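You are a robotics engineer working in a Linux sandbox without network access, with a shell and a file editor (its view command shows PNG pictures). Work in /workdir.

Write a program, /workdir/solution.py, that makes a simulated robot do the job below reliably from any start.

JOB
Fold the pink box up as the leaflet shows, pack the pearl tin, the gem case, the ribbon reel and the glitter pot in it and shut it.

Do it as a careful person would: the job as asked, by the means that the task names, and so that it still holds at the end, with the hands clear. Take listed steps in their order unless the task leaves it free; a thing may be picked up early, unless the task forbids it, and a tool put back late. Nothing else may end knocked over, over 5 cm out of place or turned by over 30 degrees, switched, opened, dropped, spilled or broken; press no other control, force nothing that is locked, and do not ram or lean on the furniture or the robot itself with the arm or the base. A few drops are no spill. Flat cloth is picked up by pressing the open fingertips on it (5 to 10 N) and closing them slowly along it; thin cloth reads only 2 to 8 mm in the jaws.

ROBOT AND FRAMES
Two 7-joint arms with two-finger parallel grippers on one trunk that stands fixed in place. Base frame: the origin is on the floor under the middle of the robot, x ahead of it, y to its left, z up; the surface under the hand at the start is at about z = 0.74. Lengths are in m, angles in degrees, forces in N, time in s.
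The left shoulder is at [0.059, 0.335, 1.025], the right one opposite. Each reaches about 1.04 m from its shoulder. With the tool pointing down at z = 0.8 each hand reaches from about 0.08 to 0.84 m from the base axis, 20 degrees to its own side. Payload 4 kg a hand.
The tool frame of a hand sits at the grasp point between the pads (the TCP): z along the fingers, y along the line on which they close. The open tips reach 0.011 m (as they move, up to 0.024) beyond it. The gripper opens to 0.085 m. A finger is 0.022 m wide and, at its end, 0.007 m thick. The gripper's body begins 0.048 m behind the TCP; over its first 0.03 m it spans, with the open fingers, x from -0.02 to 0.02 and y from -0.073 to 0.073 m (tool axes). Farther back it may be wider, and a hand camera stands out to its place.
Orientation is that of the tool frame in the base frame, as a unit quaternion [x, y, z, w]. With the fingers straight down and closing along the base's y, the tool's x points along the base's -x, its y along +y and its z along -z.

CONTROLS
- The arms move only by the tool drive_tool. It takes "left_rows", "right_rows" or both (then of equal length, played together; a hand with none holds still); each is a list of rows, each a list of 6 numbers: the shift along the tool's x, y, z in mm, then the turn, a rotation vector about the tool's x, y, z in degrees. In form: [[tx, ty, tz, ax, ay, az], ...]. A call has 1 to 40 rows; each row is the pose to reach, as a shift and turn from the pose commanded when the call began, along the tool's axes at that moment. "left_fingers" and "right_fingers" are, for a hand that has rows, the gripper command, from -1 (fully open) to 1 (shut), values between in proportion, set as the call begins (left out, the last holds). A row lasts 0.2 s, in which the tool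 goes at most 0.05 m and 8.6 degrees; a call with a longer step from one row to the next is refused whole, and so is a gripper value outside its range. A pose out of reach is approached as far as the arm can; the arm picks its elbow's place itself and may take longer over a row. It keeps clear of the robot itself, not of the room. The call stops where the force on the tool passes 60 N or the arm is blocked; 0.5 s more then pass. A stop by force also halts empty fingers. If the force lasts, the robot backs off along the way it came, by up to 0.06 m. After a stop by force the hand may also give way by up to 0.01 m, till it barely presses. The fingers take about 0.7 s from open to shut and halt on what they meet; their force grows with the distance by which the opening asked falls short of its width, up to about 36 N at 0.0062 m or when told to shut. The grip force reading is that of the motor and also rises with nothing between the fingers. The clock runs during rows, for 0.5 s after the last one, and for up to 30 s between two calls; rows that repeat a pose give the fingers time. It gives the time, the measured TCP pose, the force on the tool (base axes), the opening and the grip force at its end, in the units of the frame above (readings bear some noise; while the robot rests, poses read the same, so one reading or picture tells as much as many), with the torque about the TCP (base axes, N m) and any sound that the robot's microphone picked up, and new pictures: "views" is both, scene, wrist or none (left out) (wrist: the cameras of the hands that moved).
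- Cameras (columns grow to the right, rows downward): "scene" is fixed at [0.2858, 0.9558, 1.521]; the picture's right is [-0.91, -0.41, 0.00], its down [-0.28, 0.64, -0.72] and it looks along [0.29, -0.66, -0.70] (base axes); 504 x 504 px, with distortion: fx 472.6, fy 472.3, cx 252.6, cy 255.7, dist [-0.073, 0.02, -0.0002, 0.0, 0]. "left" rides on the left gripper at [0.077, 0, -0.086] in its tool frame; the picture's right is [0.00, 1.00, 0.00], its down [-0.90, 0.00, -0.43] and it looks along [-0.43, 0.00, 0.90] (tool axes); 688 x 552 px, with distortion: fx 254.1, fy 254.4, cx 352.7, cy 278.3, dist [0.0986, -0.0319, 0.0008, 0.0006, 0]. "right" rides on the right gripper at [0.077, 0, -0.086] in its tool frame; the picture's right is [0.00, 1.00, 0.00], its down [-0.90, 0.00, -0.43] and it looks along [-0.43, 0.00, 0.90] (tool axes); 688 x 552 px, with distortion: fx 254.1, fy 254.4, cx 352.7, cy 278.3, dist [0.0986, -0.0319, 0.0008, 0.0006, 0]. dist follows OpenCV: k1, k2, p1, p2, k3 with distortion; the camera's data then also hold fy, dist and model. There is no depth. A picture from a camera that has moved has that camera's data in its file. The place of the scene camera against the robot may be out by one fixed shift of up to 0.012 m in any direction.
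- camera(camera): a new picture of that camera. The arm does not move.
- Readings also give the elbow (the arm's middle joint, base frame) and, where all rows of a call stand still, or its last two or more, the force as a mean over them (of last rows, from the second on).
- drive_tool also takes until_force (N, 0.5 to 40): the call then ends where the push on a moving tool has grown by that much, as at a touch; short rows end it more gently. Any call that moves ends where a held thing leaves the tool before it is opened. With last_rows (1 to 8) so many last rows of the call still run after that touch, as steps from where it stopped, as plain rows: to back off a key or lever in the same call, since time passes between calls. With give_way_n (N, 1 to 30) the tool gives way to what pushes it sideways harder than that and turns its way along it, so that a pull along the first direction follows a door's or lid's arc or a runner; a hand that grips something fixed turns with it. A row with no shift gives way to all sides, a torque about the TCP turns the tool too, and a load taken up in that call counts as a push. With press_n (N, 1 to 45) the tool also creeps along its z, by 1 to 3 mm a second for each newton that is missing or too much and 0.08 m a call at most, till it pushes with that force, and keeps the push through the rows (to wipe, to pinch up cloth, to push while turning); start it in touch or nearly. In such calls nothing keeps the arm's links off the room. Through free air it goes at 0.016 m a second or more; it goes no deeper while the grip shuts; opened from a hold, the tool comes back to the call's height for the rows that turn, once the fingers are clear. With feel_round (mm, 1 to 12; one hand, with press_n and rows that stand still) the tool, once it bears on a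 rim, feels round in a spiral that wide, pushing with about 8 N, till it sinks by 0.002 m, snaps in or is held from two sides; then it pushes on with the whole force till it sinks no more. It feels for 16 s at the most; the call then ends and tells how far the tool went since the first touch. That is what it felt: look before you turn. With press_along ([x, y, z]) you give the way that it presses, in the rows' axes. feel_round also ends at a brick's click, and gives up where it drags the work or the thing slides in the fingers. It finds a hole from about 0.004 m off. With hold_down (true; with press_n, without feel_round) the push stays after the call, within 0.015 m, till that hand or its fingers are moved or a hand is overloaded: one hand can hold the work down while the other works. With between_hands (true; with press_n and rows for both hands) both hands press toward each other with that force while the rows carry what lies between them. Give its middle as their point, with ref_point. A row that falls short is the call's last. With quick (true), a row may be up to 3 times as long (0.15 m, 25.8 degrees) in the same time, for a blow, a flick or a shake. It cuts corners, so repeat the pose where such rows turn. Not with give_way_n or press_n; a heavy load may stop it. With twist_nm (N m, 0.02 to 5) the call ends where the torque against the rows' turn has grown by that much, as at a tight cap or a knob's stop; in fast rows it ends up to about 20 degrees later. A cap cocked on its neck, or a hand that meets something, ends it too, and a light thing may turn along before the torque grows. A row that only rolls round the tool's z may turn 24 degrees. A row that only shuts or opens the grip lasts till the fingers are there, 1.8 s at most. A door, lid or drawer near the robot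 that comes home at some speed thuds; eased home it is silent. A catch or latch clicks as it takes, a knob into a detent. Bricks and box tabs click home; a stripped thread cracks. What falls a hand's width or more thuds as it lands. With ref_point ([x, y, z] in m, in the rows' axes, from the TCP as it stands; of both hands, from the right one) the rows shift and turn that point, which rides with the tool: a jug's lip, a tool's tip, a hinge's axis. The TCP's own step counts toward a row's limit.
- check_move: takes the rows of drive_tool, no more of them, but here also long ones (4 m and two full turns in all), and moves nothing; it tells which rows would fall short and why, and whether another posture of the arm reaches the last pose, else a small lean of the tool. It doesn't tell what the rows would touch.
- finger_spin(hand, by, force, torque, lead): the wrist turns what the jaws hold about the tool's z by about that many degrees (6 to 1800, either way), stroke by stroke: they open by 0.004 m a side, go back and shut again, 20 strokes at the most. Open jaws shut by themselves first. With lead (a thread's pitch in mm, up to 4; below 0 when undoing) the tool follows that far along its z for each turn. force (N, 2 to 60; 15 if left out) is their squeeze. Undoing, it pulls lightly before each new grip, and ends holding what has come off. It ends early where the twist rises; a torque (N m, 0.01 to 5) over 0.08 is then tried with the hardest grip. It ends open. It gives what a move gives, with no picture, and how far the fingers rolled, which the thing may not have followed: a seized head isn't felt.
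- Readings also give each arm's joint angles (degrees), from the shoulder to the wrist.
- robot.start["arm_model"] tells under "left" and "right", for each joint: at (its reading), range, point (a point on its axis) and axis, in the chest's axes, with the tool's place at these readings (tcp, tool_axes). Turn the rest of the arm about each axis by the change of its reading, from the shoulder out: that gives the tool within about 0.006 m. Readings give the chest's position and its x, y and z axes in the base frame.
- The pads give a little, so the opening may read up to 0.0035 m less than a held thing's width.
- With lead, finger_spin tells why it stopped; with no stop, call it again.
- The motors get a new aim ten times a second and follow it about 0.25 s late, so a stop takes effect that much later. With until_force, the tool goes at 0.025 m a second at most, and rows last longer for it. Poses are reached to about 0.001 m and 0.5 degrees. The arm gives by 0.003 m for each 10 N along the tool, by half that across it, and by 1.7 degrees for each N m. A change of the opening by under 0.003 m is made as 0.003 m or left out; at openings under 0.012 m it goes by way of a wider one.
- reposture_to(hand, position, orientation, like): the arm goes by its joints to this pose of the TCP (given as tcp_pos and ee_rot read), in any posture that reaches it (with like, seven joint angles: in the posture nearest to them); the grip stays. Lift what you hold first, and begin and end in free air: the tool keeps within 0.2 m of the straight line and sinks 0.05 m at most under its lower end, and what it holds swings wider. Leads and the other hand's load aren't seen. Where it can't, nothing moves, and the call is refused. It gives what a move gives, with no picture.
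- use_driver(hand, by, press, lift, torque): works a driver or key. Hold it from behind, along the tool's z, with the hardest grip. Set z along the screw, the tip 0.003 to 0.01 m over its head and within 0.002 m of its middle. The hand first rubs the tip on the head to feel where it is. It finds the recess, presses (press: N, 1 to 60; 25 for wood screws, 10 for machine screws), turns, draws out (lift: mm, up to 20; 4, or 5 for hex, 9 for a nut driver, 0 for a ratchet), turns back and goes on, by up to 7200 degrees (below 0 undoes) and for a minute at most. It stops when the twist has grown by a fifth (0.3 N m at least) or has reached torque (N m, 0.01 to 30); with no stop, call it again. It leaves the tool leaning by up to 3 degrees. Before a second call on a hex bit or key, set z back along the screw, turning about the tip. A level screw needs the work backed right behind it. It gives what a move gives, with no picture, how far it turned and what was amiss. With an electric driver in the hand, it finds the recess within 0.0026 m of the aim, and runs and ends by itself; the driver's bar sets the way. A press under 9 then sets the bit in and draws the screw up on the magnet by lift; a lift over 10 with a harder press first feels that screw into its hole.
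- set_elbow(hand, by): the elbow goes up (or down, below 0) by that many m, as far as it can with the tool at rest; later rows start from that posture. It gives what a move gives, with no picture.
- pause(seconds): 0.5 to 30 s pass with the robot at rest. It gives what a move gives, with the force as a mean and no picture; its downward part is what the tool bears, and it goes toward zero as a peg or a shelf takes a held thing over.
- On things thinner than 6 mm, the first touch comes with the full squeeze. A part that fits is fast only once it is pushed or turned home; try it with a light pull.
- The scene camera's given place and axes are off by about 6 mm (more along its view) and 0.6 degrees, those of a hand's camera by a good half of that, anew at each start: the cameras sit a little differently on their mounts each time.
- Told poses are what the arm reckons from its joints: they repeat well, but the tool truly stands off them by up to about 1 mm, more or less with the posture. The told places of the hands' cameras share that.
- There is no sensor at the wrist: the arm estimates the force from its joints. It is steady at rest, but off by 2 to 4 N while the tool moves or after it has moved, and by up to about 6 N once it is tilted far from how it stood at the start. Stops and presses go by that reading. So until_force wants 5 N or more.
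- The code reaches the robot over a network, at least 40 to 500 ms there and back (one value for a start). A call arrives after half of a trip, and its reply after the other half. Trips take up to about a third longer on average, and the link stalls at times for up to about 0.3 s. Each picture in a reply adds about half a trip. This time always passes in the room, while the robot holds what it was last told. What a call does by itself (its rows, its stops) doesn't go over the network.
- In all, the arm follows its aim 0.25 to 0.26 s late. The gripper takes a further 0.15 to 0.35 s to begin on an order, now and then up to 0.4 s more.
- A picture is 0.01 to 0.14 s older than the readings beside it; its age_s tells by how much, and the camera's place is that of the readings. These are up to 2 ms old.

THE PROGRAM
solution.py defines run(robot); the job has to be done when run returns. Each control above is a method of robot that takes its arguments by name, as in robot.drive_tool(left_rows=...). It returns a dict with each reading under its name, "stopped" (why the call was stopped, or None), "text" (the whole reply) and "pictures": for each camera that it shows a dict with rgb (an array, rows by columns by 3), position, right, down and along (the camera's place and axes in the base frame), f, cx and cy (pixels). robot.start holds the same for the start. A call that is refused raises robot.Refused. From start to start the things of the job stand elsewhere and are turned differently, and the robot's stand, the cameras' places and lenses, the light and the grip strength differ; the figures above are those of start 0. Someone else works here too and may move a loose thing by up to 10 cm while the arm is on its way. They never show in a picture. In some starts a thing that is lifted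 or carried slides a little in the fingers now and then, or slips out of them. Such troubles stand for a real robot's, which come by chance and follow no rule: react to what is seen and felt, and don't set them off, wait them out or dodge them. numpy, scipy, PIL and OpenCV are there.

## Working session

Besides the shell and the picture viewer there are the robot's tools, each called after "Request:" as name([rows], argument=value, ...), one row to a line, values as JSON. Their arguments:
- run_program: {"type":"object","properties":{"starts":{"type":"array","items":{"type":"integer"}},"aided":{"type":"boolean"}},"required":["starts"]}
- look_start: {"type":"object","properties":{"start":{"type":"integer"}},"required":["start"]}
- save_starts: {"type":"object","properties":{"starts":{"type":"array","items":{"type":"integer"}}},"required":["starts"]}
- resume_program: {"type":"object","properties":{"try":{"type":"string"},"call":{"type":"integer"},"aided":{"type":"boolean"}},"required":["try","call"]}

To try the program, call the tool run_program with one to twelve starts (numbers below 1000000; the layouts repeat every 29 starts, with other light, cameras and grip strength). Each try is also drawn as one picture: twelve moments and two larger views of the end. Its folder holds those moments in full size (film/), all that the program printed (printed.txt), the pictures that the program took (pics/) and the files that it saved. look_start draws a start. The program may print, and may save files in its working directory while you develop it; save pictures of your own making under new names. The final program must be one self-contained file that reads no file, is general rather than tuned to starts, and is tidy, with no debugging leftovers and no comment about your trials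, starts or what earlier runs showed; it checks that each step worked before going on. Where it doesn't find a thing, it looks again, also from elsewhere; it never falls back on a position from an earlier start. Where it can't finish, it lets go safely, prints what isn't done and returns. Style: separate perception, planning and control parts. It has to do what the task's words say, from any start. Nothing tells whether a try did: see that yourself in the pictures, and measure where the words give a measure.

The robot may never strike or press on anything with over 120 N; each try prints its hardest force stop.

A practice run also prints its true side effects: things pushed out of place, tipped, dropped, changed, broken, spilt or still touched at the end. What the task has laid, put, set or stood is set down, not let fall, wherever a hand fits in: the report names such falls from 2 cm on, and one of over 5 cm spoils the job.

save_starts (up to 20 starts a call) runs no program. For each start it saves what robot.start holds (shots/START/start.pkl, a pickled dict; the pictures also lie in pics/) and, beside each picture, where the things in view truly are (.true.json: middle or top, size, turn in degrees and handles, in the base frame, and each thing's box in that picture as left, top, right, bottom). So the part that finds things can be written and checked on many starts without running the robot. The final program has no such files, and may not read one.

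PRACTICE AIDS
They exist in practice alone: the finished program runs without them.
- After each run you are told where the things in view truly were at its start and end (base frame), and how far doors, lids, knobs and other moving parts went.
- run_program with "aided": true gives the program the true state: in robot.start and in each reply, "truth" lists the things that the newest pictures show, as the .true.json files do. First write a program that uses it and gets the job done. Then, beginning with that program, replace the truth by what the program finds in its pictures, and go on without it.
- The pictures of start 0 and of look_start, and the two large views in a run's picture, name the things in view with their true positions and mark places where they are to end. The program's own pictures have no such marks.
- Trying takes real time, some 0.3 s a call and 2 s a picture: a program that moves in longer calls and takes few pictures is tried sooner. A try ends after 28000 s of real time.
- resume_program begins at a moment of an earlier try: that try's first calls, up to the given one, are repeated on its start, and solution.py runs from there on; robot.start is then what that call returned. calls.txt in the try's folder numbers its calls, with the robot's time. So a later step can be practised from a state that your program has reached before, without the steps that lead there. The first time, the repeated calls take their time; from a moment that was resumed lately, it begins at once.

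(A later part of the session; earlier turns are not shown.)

```bash
cd /workdir; cat src/c_find.py src/d_track.py
```

```text
# --------------------------------------------------------------------------------- the box

NAMES = list(PANELS)
MEASURED = [name for name in NAMES[1:] if name not in FRONT[1:]]
PANEL_BOUNDS = np.array([half_planes(panel.outline) for panel in PANELS.values()], np.float32)


def panel_at(flat_points):
    """Index of the panel on which each point of the flat blank lies, or -1."""
    within = (at_height(flat_points, 1) @ PANEL_BOUNDS.transpose(0, 2, 1)).min(2) > 0
    return np.where(within.any(0), within.argmax(0), -1)


def blank_rim():
    """Sample points on every panel's rim: panel, point, inward normal, and the hinge it lies on or 0."""
    parts = []
    for index, (name, panel) in enumerate(PANELS.items()):
        points, inward = outline_points(panel.outline, 11)
        beyond = panel_at(points - 0.3 * inward)
        hinge = [0 if other in (-1, index) else max(index, other) for other in beyond]
        parts.append((np.full(len(points), index), at_height(points, 0), at_height(inward, 0), np.array(hinge)))
    return [np.concatenate(part) for part in zip(*parts)]


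RIM_PANEL, RIM_POINT, RIM_INWARD, RIM_HINGE = blank_rim()


class Shape:
    """The box as it is folded by some angles, in the box frame."""

    def __init__(self, angles):
        frames = panel_frames(angles).values()
        self.axes, self.shifts = np.array([f[0] for f in frames]), np.array([f[1] for f in frames])
        self.folds = np.array([angles.get(name, 0) for name in NAMES])

    def fold(self, panels, flat_points):
        return np.einsum("nij,nj->ni", self.axes[panels], flat_points) + self.shifts[panels]

    def first_panel(self, eye, points, margin=0.0):
        """Index of the first panel on the line from the eye to each point, or -1."""
        start = np.einsum("pji,pj->pi", self.axes, eye - self.shifts)[:, :, None].astype(np.float32)
        rays = self.axes.transpose(0, 2, 1).astype(np.float32) @ (points - eye).T.astype(np.float32)
        part = -start[:, 2] / np.where(np.abs(rays[:, 2]) < 1e-6, 1e-6, rays[:, 2])
        hits = start + part[:, None] * rays
        hits[:, 2] = 1
        inside = ((PANEL_BOUNDS @ hits).min(1) > -margin) & (part > 0) & (part < 1)
        return np.where(inside.any(0), np.where(inside, part, 1).argmin(0), -1)

    def hides(self, eye, points, margin=0.0):
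        return self.first_panel(eye, points, margin) >= 0

    def edges(self, view, place):
        """The edges of card faces that a view shows: panels, flat points, pixels and outward normals."""
        eye = to_local(place, view.position)
        face = np.sign(dot(self.axes[:, :, 2], eye - self.shifts))[RIM_PANEL]
        flat = RIM_POINT + face[:, None] * Z * CARD / 2
        points, inner = self.fold(RIM_PANEL, flat), self.fold(RIM_PANEL, flat + 3 * RIM_INWARD)
        keep = (RIM_HINGE == 0) | ((face < 0) & (self.folds[RIM_HINGE] > 30))
        keep &= ~self.hides(eye, points) & ~self.hides(eye, inner) & view.shows(to_world(place, points))
        beside = self.fold(RIM_PANEL, flat + np.cross(RIM_INWARD, Z))
        pixels, inner, beside = (view.project(to_world(place, p[keep])) for p in (points, inner, beside))
        normals = unit(beside - pixels) @ [[0, 1], [-1, 0]]
        return RIM_PANEL[keep], flat[keep], pixels, normals * np.where(dot(normals, inner - pixels) > 0, -1, 1)[:, None]


def edge_support(views, place, angles):
    """The share of the model's edges at which the pictures have an edge."""
    shape, found = Shape(angles), [np.zeros(10)]
    for view in views:
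        _, _, pixels, outward = shape.edges(view, place)
        if len(pixels):
            found.append(np.clip((view.edge_drops(pixels, outward, vec(-1, 0, 1)).max(1) - 8) / 30, 0, 1))
    return np.concatenate(found).mean()


def nearest_edges(view, place, shape, reach):
    """Model edge points, each with the pixel and normal of the picture's edge within reach of it."""
    panels, flat, pixels, outward = shape.edges(view, place)
    if not len(panels):
        return panels, flat, pixels, outward
    offsets = np.arange(-reach, reach + 0.1, 0.5)
    drops = view.edge_drops(pixels, outward, offsets)
    best = np.argmax(drops * np.exp(-0.5 * (offsets / reach) ** 2), 1)
    peak = drops[np.arange(len(best)), best][:, None]
    weights = np.maximum(drops - 0.6 * peak, 0) * (np.abs(offsets - offsets[best][:, None]) <= 1.5) + 1e-9
    found = pixels + outward * (weights @ offsets / weights.sum(1))[:, None]
    keep = (peak[:, 0] > 18) & (best > 0) & (best < len(offsets) - 1)
    return panels[keep], flat[keep], found[keep], outward[keep]


def fit_box(views, place, angles, mounts=None):
    """Refine the box's place and folds on the pictures' edges, and the cameras' mounts if given."""
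    hinges, cameras = [name for name in angles if name in MEASURED], list(mounts or {})
    prior = np.r_[place, [angles[name] for name in hinges], np.zeros(6 * len(cameras))]
    spread = np.r_[30, 30, 10, np.full(len(hinges), 4), np.tile([2, 2, 2, 0.25, 0.25, 0.25], len(cameras))]

    def unpack(values):
        mounted = dict(zip(cameras, values[3 + len(hinges):].reshape(-1, 6)))
        for view in views:
            if view.camera in mounted:
                view.remount(mounted[view.camera])
        return values[:3], {**angles, **dict(zip(hinges, values[3:]))}, mounted

    def misfit(values, pairs):
        where, folds, _ = unpack(values)
        shape = Shape(folds)
        gaps = [dot(view.project(to_world(where, shape.fold(panels, flat))) - pixels, outward)
                for view, (panels, flat, pixels, outward) in zip(views, pairs)]
        overbent = [10 * max(folds[name] - STOPS.get(name, 180), 0) for name in hinges]
        return np.concatenate(gaps + [(values - prior) / spread, overbent])

    values = np.concatenate([prior[:3 + len(hinges)]] + [mounts[camera] for camera in cameras])
    for reach in (9, 5, 3):
        where, folds, _ = unpack(values)
        pairs = [nearest_edges(view, where, Shape(folds), reach) for view in views]
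        values = least_squares(misfit, values, args=(pairs,), loss="cauchy", f_scale=reach / 4,
                               x_scale=spread, max_nfev=8).x
    where, folds, mounted = unpack(values)
    if mounts:
        mounts.update(mounted)
    return where, folds, edge_support(views, where, folds)


def search_box(views, place, angles, spans):
    """Where the card's colour best matches the box's shape, within spans around a place."""
    shape, clues = Shape(angles), []
    cut = np.flatnonzero(RIM_HINGE == 0)[::2]
    card, beyond = (shape.fold(RIM_PANEL[cut], RIM_POINT[cut] + band * RIM_INWARD[cut]) for band in (8, -8))
    for view in views:
        eye = to_local(place, view.position)
        on_table = eye + (beyond - eye) * (eye[2] / np.maximum(eye[2] - beyond[:, 2:], 1))
        bare = beyond[~shape.hides(eye, on_table, 3)]
        weights = np.r_[np.ones(len(card)), np.full(len(bare), -len(card) / max(len(bare), 1))]
        clues.append((view, view.evidence("card"), np.vstack([card, bare]), weights))
    return search(clues, place, spans, 10, 4)[0]


class Tones:
    """What views show along sight lines to the table around the box: card or not, and how light."""

    def __init__(self, views, place):
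        grid = to_world(place, at_height(lattice(np.arange(-260, 400, 4.5), np.arange(-230, 230, 4.5)), 0))
        self.samples = []
        for view in views:
            points = grid[view.shows(grid)]
            if len(points):
                card, light = (view.sample(image, view.project(points)[None])[0]
                               for image in (view.evidence("any card"), np.log(view.tint()[0])))
                self.samples.append((view.position, points, (card + 1) / 2, light))

    def mismatch(self, place, angles):
        """The count of sight lines that belie the box's outline or the even shade of each panel."""
        shape, total = Shape(angles), 0
        for eye, points, card, light in self.samples:
            panels = shape.first_panel(to_local(place, eye), to_local(place, points), 0.5)
            total += card[panels < 0].sum()
            for index in np.unique(panels[panels >= 0]):
                on = panels == index
                total += np.maximum(1 - card[on], np.minimum(2 * np.abs(light[on] - np.median(light[on])), 0.7)).sum()
        return total

    def scan(self, place, angles, usual):
        """Set the hinges one by one to the nearby angles that fit best, the usual ones where it makes no odds."""
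        for name in (name for name in MEASURED if name in usual):
            for span, step in ((28, 7), (4, 2)):
                trials = np.clip(angles[name] + np.arange(-span, span + 1, step),
                                 -45 if "ear" in name else 0, STOPS.get(name, 180))
                costs = [self.mismatch(place, {**angles, name: a}) + min(abs(a - usual[name]), 20) for a in trials]
                angles = {**angles, name: trials[np.argmin(costs)]}
        return angles


def best_place(views, tones, place, guesses):
    """The box's place, be it the last known one or one nearby, with its folds as in one of the guesses."""
    fits = [(fit_box(views, start, angles)[0], angles)
            for angles in guesses for start in (place, search_box(views, place, angles, (120, 120, 32)))]
    return min(fits, key=lambda fit: tones.mismatch(*fit))[0]


def track_box(views, place, angles, usual):
    """The box's place and folds after work that usually leaves some hinges at the given angles."""
    guesses = [{**angles, **{name: part * angle + (1 - part) * angles.get(name, 0) for name, angle in usual.items()}}
               for part in ((1, 0.5, 0) if usual else (1,))]
    tones = Tones(views, place)
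    place = best_place(views, tones, place, guesses)
    fits = []
    for guess in guesses:
        scanned = tones.scan(place, guess, usual)
        where, fitted, quality = fit_box(views, place, scanned)
        fits.append((tones.mismatch(where, fitted) / (quality + 0.01), where,
                     {**scanned, **{name: fitted[name] for name in usual if "ear" not in name}}, quality))
    return min(fits, key=lambda fit: fit[0])[1:]


def has_moved(views, place, angles):
    tones = Tones(views, place)
    now = best_place(views, tones, place, [angles])
    corners = at_height(PANELS["base"].outline, 0)
    return (np.abs(to_world(now, corners) - to_world(place, corners)).max() > 5
            and tones.mismatch(now, angles) < 0.9 * tones.mismatch(place, angles))


# ---------------------------------------------------------------------- the things around it

def rectangle(x0, y0, x1, y1):
    return [(x0, y0), (x1, y0), (x1, y1), (x0, y1)]


def border_clue(view, kind, outline, spacing, band, place_points):
    """A clue that a kind of surface lies just inside an outline and not outside it."""
    points, inward = outline_points(outline, spacing)
    return (view, view.evidence(kind), place_points(np.vstack([points + band * inward, points - band * inward])),
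            np.repeat([1.0, -1.0], len(points)))


def find_tray(views):
    """The black tray's place, sought around the purple gem case, with the evidence for it."""
    top = at_height(lattice([-20, 0, 20], [-20, 0, 20]), TRAY_FLOOR + SUPPLY_HEIGHT)
    gem, _ = search([(view, (view.evidence("purple") + view.open) / 2, top, np.ones(len(top))) for view in views],
                    vec(520, 0, 0), (300, 500, 0), 10, 1, rounds=1)
    outline = rectangle(-TRAY_HALF, -TRAY_HALF, TRAY_HALF, TRAY_HALF)
    clues = [border_clue(view, kind, outline, 25, band, lambda points: at_height(points, TRAY_RIM / 2))
             for view in views if view.shows(gem[None])[0] for kind, band in (("dark", 13), ("dark side", 7))]
    return search(clues, gem, (80, 80, 45), 10, 7.5)


def find_easel(views):
    """The easel's place, from its sheet's border and the row of pink drawings at its foot."""
    def on_sheet(points):
        return points[:, :1] * Y + points[:, 1:] * unit(EASEL_TOP)

    outline = rectangle(0, 0, EASEL_WIDTH, np.linalg.norm(EASEL_TOP))
    drawings = np.vstack([lattice([55, 82, 110], [28, 50, 72]), lattice([205, 230, 255, 350, 375], [45, 62])])
    margins = np.vstack([lattice([20, 148, 305], [25, 50, 75]), lattice(np.arange(30, 420, 60), [97])])
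    clues = []
    for view in views:
        _, evidence, points, weights = border_clue(view, "dark side", outline, 40, 7, on_sheet)
        clues += [(view, evidence, points, -weights),
                  (view, view.evidence("pink"), on_sheet(np.vstack([drawings, margins])),
                   np.r_[np.ones(len(drawings)), np.full(len(margins), -len(drawings) / len(margins))])]
    return search(clues, vec(670, 400, 0), (260, 240, 32), 12, 4)


def find_table_edge(views, beyond):
    """The x of the table's near edge: the farthest long, straight step in colour short of `beyond`."""
    xs, ys = np.arange(120, beyond, 3.0), np.arange(-100, 420, 10.0)
    maps = [(view, np.log(view.rgb + 10), view.evidence("card")) for view in views]
    best = np.zeros(len(xs))
    for slant in np.arange(-0.09, 0.091, 0.015):
        points = at_height(lattice(xs, ys), 0)
        points[:, 0] += slant * (points[:, 1] - 150)
        steps, seen = 0, 0
        for view, colours, card in maps:
            pixels = np.array([view.project(points + shift * X) for shift in (-5, 5)])
            near, far = view.sample(colours, pixels)
            shown = (view.sample(card, pixels)[1] < -0.5) & view.shows(points - 8 * X)
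            change = np.maximum((far - near).mean(1), 2 * (far - near) @ [-1, 0, 1])
            steps, seen = steps + shown * np.clip(change / 0.3, -1, 1), seen + shown
        best = np.maximum(best, steps.reshape(len(xs), -1).sum(1) / (seen.reshape(len(xs), -1).sum(1) + 15))
    clear = xs[best > max(0.25, 0.55 * best.max())]
    return clear.max() - 5 if len(clear) else beyond


# ---------------------------------------------------------------------------- the supplies

def supply_pattern(supply):
    """Points on the rims of a supply's top and label with their inward normals, and points of its colour."""
    if supply.length == supply.width:
        circle = np.array([toward(azimuth)[:2] for azimuth in range(0, 360, 10)])
        outlines, coloured = [circle * supply.width / 2, circle * supply.label / 2], np.vstack([10 * circle, 19 * circle])
    else:
        corners = np.array(rectangle(-0.5, -0.5, 0.5, 0.5))
        outlines, coloured = [corners * (supply.length, supply.width), corners * supply.label], lattice(
            [-25, -21, 21, 25], np.arange(-16, 17, 4))
    rims, inward = (np.vstack(part) for part in zip(*(outline_points(outline, 1.5) for outline in outlines)))
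    return rims, inward, coloured


def mean_over(image, offsets, weights):
    """For each cell of an image, the weighted mean of the cells at some offsets from it."""
    kernel = np.zeros((81, 81), np.float32)
    np.add.at(kernel, tuple(np.round(offsets + 40).astype(int).T), weights / len(offsets))
    return cv2.filter2D(image, -1, kernel, borderType=cv2.BORDER_CONSTANT)


def match_supply(view, name, centre, span, headings, preference):
    """The best place for a supply within a span of a centre, and how well its rims show there."""
    supply, cells = SUPPLIES[name], np.arange(-span - 40, span + 41)
    points = at_height(lattice(centre[0] + cells, centre[1] + cells), TRAY_FLOOR + SUPPLY_HEIGHT)
    pixels = view.project(points).reshape(len(cells), len(cells), 2)
    light, red, blue = (view.sample(image, pixels) for image in view.tint())
    seen = view.sample(view.open, pixels) > 0.99
    slopes = np.array(np.gradient(cv2.GaussianBlur(np.log(light + 0.3), (0, 0), 1)))
    slopes *= seen / np.sqrt((slopes ** 2).sum(0) + 0.02 ** 2)
    colour = np.float32(ramp(np.hypot(red - supply.tint[0], blue - supply.tint[1]), 0.25, 0.08) * seen)
    colour = np.where(view.sample(view.rgb, pixels).max(2) > 240, np.maximum(colour, 0), colour)
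    bonus, pattern, found = preference(points).reshape(seen.shape), supply_pattern(supply), []
    for heading in headings if supply.length > supply.width else [0]:
        rims, inward, coloured = (part @ turn(Z, heading)[:2, :2].T for part in pattern)
        rim = sum(mean_over(slope, rims, normal) for slope, normal in zip(slopes, inward.T))
        tinted = mean_over(colour, coloured, 1.0)
        score = rim + 0.3 * tinted + bonus - (tinted < -0.3)
        cell = np.argmax(score)
        found.append((score.flat[cell], vec(*points[cell, :2], heading), rim.flat[cell] * (tinted.flat[cell] > -0.3)))
    return max(found, key=lambda entry: entry[0])[1:]


def find_supply(view, name, centre, span, box, tray, preference=lambda points: 0 * points[:, 0]):
    """A supply's place, with the heading of its long side, or None."""
    rough, _ = match_supply(view, name, centre, span, np.arange(0, 180, 30), preference)
    spot, rim = match_supply(view, name, rough, 5, rough[2] + np.arange(-21, 22, 1.5), preference)
    lower = TRAY_FLOOR - foot_of(box, tray, spot)[2]
    spot[:2] += (spot - view.position)[:2] * lower / (view.position[2] - TRAY_FLOOR - SUPPLY_HEIGHT)
    return spot if rim > (0.55 if span > 20 else 0.4) else None


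def rim_lightness(view, spot):
    """How light the rim of a round top is beside its label."""
    rings = [[vec(*spot[:2], TRAY_FLOOR + SUPPLY_HEIGHT) + radius * toward(azimuth) for azimuth in range(0, 360, 10)]
             for radius in (23.5, 19)]
    rim, label = np.median(view.sample(view.rgb[..., 1], view.project(np.array(rings))), 1)
    return rim / (label + 1)


def find_supplies(view, box, tray):
    """The places of the supplies that show; the two that look alike are told apart by their slots or rims."""
    spots = {}

    def preference(name, points):
        def near(spot, distance):
            return np.hypot(*(points[:, :2] - spot[:2]).T) < distance

        slots = sum(near(to_world(box, vec(*supply.slot, 0)), 18) * (0.2 if other == name else -0.2)
                    for other, supply in SUPPLIES.items())
        return slots - sum(2 * near(spot, 25) for spot in spots.values())

    for name in sorted(SUPPLIES, key=lambda name: -np.hypot(*SUPPLIES[name].tint)):
        spot = find_supply(view, name, 0.6 * tray + 0.4 * box, 310, box, tray, partial(preference, name))
        if spot is not None:
            spots[name] = spot
    alike = [name for name in ("pearl tin", "ribbon reel") if name in spots and not is_packed(box, spots[name])]
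    return {**spots, **dict(zip(alike, sorted((spots[name] for name in alike), key=partial(rim_lightness, view))))}


def is_packed(box, spot):
    return np.all(np.abs(to_local(box, vec(*spot[:2], 0))[:2]) < [65, 80])


def foot_of(box, tray, spot):
    """The middle of the foot of a supply that stands on the tray, in the box or on the table."""
    on_tray = np.abs(to_local(tray, vec(*spot[:2], 0))).max() < TRAY_HALF
    return vec(*spot[:2], TRAY_FLOOR if on_tray else CARD * is_packed(box, spot))
```

```bash
cd /workdir; cat src/e_moves.py
```

```text
# ==================================================================================== planning
#
# A plan maps the names of its phases to lists of moves in the box frame.

Move = namedtuple("Move", "control paths options")
PAD = 11.0
FEEL_DEPTH = 9.0
LIFTS = ("lift", "lift harder", "lift hardest")
SHUT_FINGERS = np.vstack([lattice([-PAD, PAD], [-5.3, 5.3], [0, -37]), lattice([-7, 7], [-12, 12], [-12, -41])])


def drive(hand, path, step=30, opening=None, **options):
    return Move("drive", {hand: path}, dict(options, step=step, openings={} if opening is None else {hand: opening}))


def drive_both(left, right, step):
    return Move("drive", {"left": left, "right": right}, {"step": step})


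def travel(poses, openings=None):
    """From the looking poses through free air; the fingers are shut unless told otherwise."""
    return Move("travel", {hand: [pose] for hand, pose in poses.items()},
                {"openings": {**dict.fromkeys(poses, 0), **(openings or {})}})


def fingers(hand, pose, opening):
    return drive(hand, [pose] * 4, opening=opening)


def grip(hand, pose, width=CARD):
    return Move("grip", {hand: [pose]}, {"width": width})


def hold_down(hand, pose, force):
    return Move("hold_down", {hand: [pose]}, {"force": force})


def let_go(hand, pose):
    return Move("let_go", {hand: [pose]}, {})


def straighten(hand, pose):
    return Move("straighten", {hand: [pose]}, {})


def dwell(seconds):
    return Move("dwell", {}, {"seconds": seconds})


def raised(pose, z):
    return vec(pose[0][0], pose[0][1], z), pose[1]


def shifted(pose, *shift):
    return pose[0] + shift, pose[1]


def backed(pose, distance):
    return pose[0] - distance * pose[1][:, 2], pose[1]


def plan_crease(name, angles, mover, hold, top, wait, camera_turn=0):
    """Lift a flat panel by its edge with the side of the shut fingers and bend it over to `top`."""
    panel = PANELS[name]
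    out = np.cross(Z, panel.axis)
    length = np.max((at_height(panel.outline, 0) - panel.hinge) @ out)
    hinge = panel.hinge + (200 * X if "wing" in name else 0)
    radius, axes, holder = 0.67 * length, tool(bearing(out) + camera_turn), OTHER[mover]

    def at(u, z):
        return hinge + (u + PAD) * out + z * Z, axes

    def lifting(a, squeeze):
        return at(length * cosd(a) - np.interp(a, [0, 15, 40], [squeeze, squeeze - 1, 6]), (length - 4) * sind(a) - 1.5)

    over = [at(radius * cosd(a) - 2 * sind(a), 1.5 + radius * sind(a) + 0.5 * cosd(a))
            for a in [*range(100, top - 4, 10), top]]
    now = angles.get(name, 0)
    outside = length * max(cosd(now), 0) + 12
    rising = [at(length * cosd(a) - 4, min(length * sind(a) - 8, radius))
              for a in np.arange(45 if now < 18 else now, 66, 5)]
    plan = {"reach": [travel({mover: at(outside, 100), holder: raised(hold, 100)})],
            "hold": [hold_down(holder, hold, 40)]}
    if now < 18:
        plan["feel"] = [drive(mover, [at(outside, 15), at(outside, 7)]),
                        drive(mover, [at(outside - 2, -2), at(outside - 12 - FEEL_DEPTH, -2)], 4)]
        for phase, squeeze in zip(LIFTS, (14, 17, 20)):
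            plan[phase] = [drive(mover, [lifting(a, squeeze) for a in (0, 0, 2, 4, 6, 8, 10, 13, 16, 20, 25, 30, 35, 40)], 5)]
        plan["withdraw"] = [drive(mover, [at(outside + 2, 35)])]
    else:
        plan["hold"].append(drive(mover, [at(outside, min(length * sind(now) - 10, radius))]))
    plan["fold"] = [drive(mover, rising + [at(3, radius + 4)] + over, 10), dwell(wait),
                    drive(mover, over[-2::-1] + [at(12, radius + 4), at(32, radius + 4), at(32, 100)]),
                    let_go(holder, raised(hold, 100))]
    return plan


def plan_side(side, angles, mover=None, camera_turn=0, holder_turn=0):
    away = -90 * SIGN[side]
    if camera_turn or holder_turn:
        hold = (vec(0, -60 * SIGN[side], 7.5), tool(away + holder_turn, 20, away))
    else:
        hold = (vec(0, -25 * SIGN[side], 7.5), tool(away, 15, away))
    return plan_crease(f"{side} side", angles, mover or side, hold, 152, 15, camera_turn)


def plan_wing(side, angles):
    away = -90 * SIGN[side]
    return plan_crease(f"{side} wing", angles, side, (vec(200, -25 * SIGN[side], 7.5), tool(away, 15, away)), 175, 5)


def plan_flap(angles):
    """The flap is only bent upright: its spring against the front wall is what keeps the lid shut."""
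    return plan_crease("flap", angles, "left", (vec(145, 0, 7.5), tool(-90, 20, 215)), 98, 0)


def plan_ear(side, end, angles):
    """Sweep an ear round its upright hinge into the box, far enough for it to stay there."""
    s, e, name = SIGN[side], -1 if end == "front" else 1, f"{side} {end} ear"
    top, wait = (150, 0) if end == "front" else (170, 15)
    axes, wall = tool(90 * s), f"{side} side"
    first = min(angles.get(name, 0) - 16, -36 if angles.get(name, 0) < 40 else 40)

    def pushing(a):
        point, panel = on_panel({wall: angles.get(wall, 90), name: a}, name, (108.2 * e, 92 * s, 0))
        tip, normal, push = vec(point[0], point[1], 13), panel[:, 2], unit(panel[:, 2] * [1, 1, 0])
        depth = np.max((tip + SHUT_FINGERS @ axes.T - point) @ normal) + CARD / 2
        return tip - push * depth / (push @ normal), axes

    sweep = [pushing(a) for a in np.linspace(first, top, 13)]
    hold = (vec(-25 * e, -30 * s, 7.5), tool(-90 * s, 15, -90 * s))
    back = [pushing(a) for a in range(top - 15, 70, -15)]
    return {"reach": [travel({side: raised(sweep[0], 100), OTHER[side]: raised(hold, 100)})],
            "hold": [hold_down(OTHER[side], hold, 32)],
            "fold": [drive(side, sweep[:1]), drive(side, sweep, 20), dwell(wait),
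                     drive(side, back + [raised(back[-1], 100)], 20), let_go(OTHER[side], raised(hold, 100))]}


FLOOR_HOLD = (vec(42, 12, 11), tool(0, 27, 45))


def plan_inner_wall(angles):
    """Lift the front wall off the table, take the inner wall by its edge and crease it."""
    def at(x, z):
        return vec(x, 0, z), tool(180)

    def lifting(a, radius):
        return at(-71.5 - PAD - radius * cosd(a), radius * sind(a) - 0.6)

    def gripping(*folds):
        tip, axes = on_panel(dict(zip(FRONT, folds)), "inner wall", (-141.2, 18, 0))
        return tip, axes @ turn(Z, 25) @ np.column_stack([Y, Z, X])

    scoop, aside = backed(gripping(45, 0, 0), 13), (vec(-210, 0, 90), tool(90))
    flat = angles.get("front wall", 0) <= 10
    plan = {"reach": [travel({"left": raised(FLOOR_HOLD, 100), "right": at(-195, 100) if flat else aside})],
            "hold": [hold_down("left", FLOOR_HOLD, 35)]}
    if flat:
        plan["feel"] = [drive("right", [at(-194, 15), at(-194, 7)]),
                        drive("right", [at(-192, -0.6), at(-182.5 + FEEL_DEPTH, -0.6)], 4)]
        plan["lift"] = [drive("right", [lifting(a, 93) for a in (4, 9, 14, 19)]
                              + [lifting(12, 94), lifting(5, 96), at(-186, 6), at(-190, 5), at(-190, -0.6)]
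                              + [lifting(0, 93)] * 2 + [lifting(a, 94) for a in range(5, 61, 5)], 10),
                        drive("right", [at(-156, 70), at(-186, 40), at(-206, 40)], 15),
                        straighten("right", aside)]
    plan["grip"] = [drive("right", [shifted(scoop, *shift) for shift in
                                    ((-40, 0, 10), (-35, 0, -6), (-10, 0, -6), (0, 0, 0))], 20, opening=85),
                    grip("right", gripping(45, 0, 0))]
    plan["miss"] = [fingers("right", gripping(45, 0, 0), 60), drive("right", [backed(gripping(45, 0, 0), 60), aside])]
    plan["crease"] = [drive("right", [gripping(*folds) for folds in
                                      ((35, 10, 20), (20, 18, 55), (6, 22, 97), (25, 15, 65), (50, 10, 50))], 10),
                      fingers("right", gripping(50, 10, 50), 40),
                      drive("right", [backed(gripping(50, 10, 50), 55)], 20),
                      straighten("right", (vec(-150, 5, 125), tool(90))),
                      let_go("left", raised(FLOOR_HOLD, 100))]
    return plan


def plan_roll(angles):
    """Raise the front wall, roll the inner wall over the ears and press its tabs home."""
    def astride(x, z, tilt):
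        """Open fingers, tilted back over the wall, with the leading fingertip at x, z."""
        along, down = vec(cosd(tilt), 0, sind(tilt)), vec(sind(tilt), 0, -cosd(tilt))
        return vec(x, 5, z) - 18 * along - PAD * sind(20) * down, turn(-Y, tilt) @ tool(90, 20, 270)

    def behind(a):
        x, _, z = on_panel(dict(zip(FRONT, (a, 2, 60))), "inner wall", (-150.2, 0, -1.5))[0]
        return astride(x, z, 48)

    rolling = [(-54, 68, 46), (-53, 60, 38), (-53, 52, 35), (-53, 44, 32), (-54, 36, 28), (-57, 28, 18),
               (-61, 22, 8), (-64, 17, 0)]
    over, pinch, ridge = astride(-136, 122, 20), astride(-50.2, 20, 0), (vec(-67, 60, 66), tool(90, 35, 90))
    return {
        "reach": [travel({"left": raised(FLOOR_HOLD, 100), "right": over})],
        "hold": [hold_down("left", FLOOR_HOLD, 35)],
        "roll": [drive("right", [over, astride(-163, 54, 48)], opening=36),
                 drive("right", [behind(a) for a in (20, 35, 50, 65, 78)], 10),
                 drive("right", [astride(*via) for via in rolling], 4),
                 fingers("right", pinch, 0)],
        "lock": [let_go("left", raised(FLOOR_HOLD, 100)), drive("left", [raised(ridge, 95)]),
                 hold_down("left", ridge, 35)],
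        "squeeze": [fingers("right", pinch, 22), fingers("right", pinch, 0)],
        "leave": [fingers("right", raised(pinch, 24), 40), drive("right", [raised(pinch, 110)]),
                  let_go("left", raised(ridge, 110)), straighten("right", shifted(pinch, 0, -40, 120))],
    }


def plan_back_wall(angles):
    """Raise the back wall by the lid's left wing, taking a new grip on the way to spare the elbow."""
    hinge, tilt = vec(71.5, 0, 1.5), turn(X, angles.get("left wing", 100) - 90)
    grasp = vec(195, 82, 1.5) + 16 * tilt[:, 2]
    hold, now = (vec(-74, -55, 55), tool(180, 20, 235)), angles.get("back wall", 0)

    def at(lean, a, pull=0):
        swing = turn(-Y, a)
        return hinge + swing @ (grasp - hinge + pull * X), swing @ tilt @ tool(0, lean, 0)

    first, second = partial(at, 24), partial(at, 56)
    above = shifted(first(now), *(70 * turn(-Y, now) @ tilt[:, 2]))
    return {
        "reach": [travel({"left": above, "right": raised(hold, 110)}, {"left": 30})],
        "hold": [hold_down("right", hold, 25)],
        "fold": [drive("left", [first(now)]), grip("left", first(now)),
                 drive("left", [first(a, 1) for a in [*np.arange(now + 6, 60, 6), 62, 50, 40, 32, 26]], 15),
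                 fingers("left", first(26), 14), drive("left", [second(26)]), grip("left", second(26)),
                 drive("left", [second(a, 1) for a in range(32, 93, 6)], 15), dwell(15),
                 drive("left", [second(a) for a in (80, 70, 60, 52)], 15),
                 fingers("left", second(52), 30), drive("left", [backed(second(52), 70)]),
                 let_go("right", raised(hold, 110))],
    }


def plan_packing(angles):
    """The poses over the supplies' slots, to choose the box's place by."""
    return {name: [drive("right", [(vec(*supply.slot, z), tool(0)) for z in (90, 10)], opening=supply.width)]
            for name, supply in SUPPLIES.items()}


def plan_supply(name, foot, heading):
    """Take a supply with the hand at a heading, carry it low over the side wall and set it into its slot."""
    supply = SUPPLIES[name]
    wide = supply.width + 16
    pick = foot + 7.5 * Z, tool(heading)
    held = backed(pick, fingertip_reach(wide) - fingertip_reach(supply.width))
    slot = vec(*supply.slot, CARD + held[0][2] - foot[2]), tool(0)
    return {
        "reach": [travel({"right": raised(pick, 75)}, {"right": wide})],
        "lower": [drive("right", [raised(pick, foot[2] + 28)]), drive("right", [pick], 5, until_force=12)],
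        "grip": [grip("right", held, supply.width)],
        "lift": [drive("right", [raised(held, 72)], 15)],
        "carry": [drive("right", [(vec(supply.slot[0], min(foot[1], -130), 72), slot[1]), raised(slot, 72)], 20)],
        "set down": [drive("right", [raised(slot, 34)], 15), drive("right", [slot], 4, until_force=8)],
        "release": [fingers("right", slot, supply.width + 6), drive("right", [raised(slot, 90)], 20)],
    }


def plan_shutting(angles):
    """The left hand swings the lid over and bears on it; the right tucks the flap in and presses."""
    hold = (vec(-68, -67, 62), tool(90, 35, 270))

    def on_lid(lid, distance, sink):
        return on_panel({"back wall": 90, "lid": lid}, "lid", (119.5 + distance, 20, sink - 1.5))[0]

    def pushing(lid, distance, lean, sink=1):
        axes = tool(0, lean, 0)
        return on_lid(lid, distance, sink) + PAD * axes[:, 0], axes

    def astride(lid, distance, lean, opening, sink=1, camera=90):
        """One fingertip on the lid, the other behind the back wall."""
        return on_lid(lid, distance, sink) + opening / 2 * vec(cosd(lean), 0, -sind(lean)), tool(camera, lean, 0)

    def tucking(lid, flap, lean, sink=0):
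        axes = tool(180, lean, 180)
        point = on_panel({"back wall": 90, "lid": lid, "flap": flap}, "flap", (280.7, -15, sink - 1.5))[0]
        return point + PAD * axes[:, 0], axes

    now = angles.get("back wall", 40)
    raising = [(vec(80.5 + 181.2 * cosd(a), 20, 181.2 * sind(a) - 24), tool(0)) for a in np.linspace(now - 6, 85, 6)]
    start = shifted(raising[0], 20, 0, 8)
    closing = [(10, 102, 1), (20, 95, 4), (28, 85, 9), (35, 75, 14), (43, 60, 20), (50, 48, 26), (55, 40, 30), (58, 36, 32)]
    tucks = [(64, 62, 0, 1), (64, 75, 0, 2), (64, 88, 3, 3), (64, 100, 6, 4), (65, 112, 8, 4), (69, 110, 8, 4),
             (73, 107, 8, 4), (76.5, 103, 8, 4)]
    bearing_on = [astride(via[0], 31.5, 39, 42, sink) for via, sink in zip(tucks, (1, 0, 0, 0, 0, 2, 4, 5))]
    first, last = tucking(64, 50, 0), tucking(76.5, 103, 8)
    press, shut = (vec(-49, -15, 48), tool(180)), astride(90, 31.5, 39, 42)
    behind = vec(170, 30, 140), tool(90, 15, 0)
    return {
        "reach": [travel({"left": raised(start, 235), "right": raised(hold, 120)})],
        "hold": [hold_down("right", hold, 28)],
        "swing": [drive("left", [start]), drive("left", raising + [pushing(0, 107, 0, 0)], 20),
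                  drive("left", [pushing(*via) for via in closing], 12),
                  drive("left", [astride(58, 36, 32, 0, camera=camera) for camera in (0, 45, 90)]),
                  fingers("left", astride(58, 32, 34, 0), 12),
                  drive("left", [astride(58, 32, 34, 20)] + [astride(58, 32, 34, 42)] * 3, opening=42),
                  drive("left", [astride(58, 32, 42, 44)]),
                  let_go("right", (vec(-110, -120, 105), tool(135, 20, 250)))],
        "tuck": [drive("left", [astride(64, 31.5, 39, 42, 2)], 10),
                 drive("right", [shifted(first, -20, -80, 30), shifted(first, 0, 0, 25)]), drive("right", [first], 6),
                 drive_both(bearing_on, [tucking(*via) for via in tucks], 2),
                 drive("right", [shifted(last, -10, 0, 1), shifted(last, -25, 0, 10), shifted(last, -25, 0, 50)], 8)],
        "press": [drive("right", [shifted(press, 3, 0, 52)]), drive_both([shut], [press], 5)],
        "leave": [drive("left", [behind, raised(behind, 235)], 20),
                  let_go("right", shifted(press, -40, -125, 130))],
    }


def wall_grip(side, angles, camera):
    """A pose that pinches a raised side wall."""
    tip, _ = on_panel(angles, f"{side} side", (10, 112 * SIGN[side], 0))
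    return tip, tool(camera, 90 - angles[f"{side} side"], 90 * SIGN[side])
```

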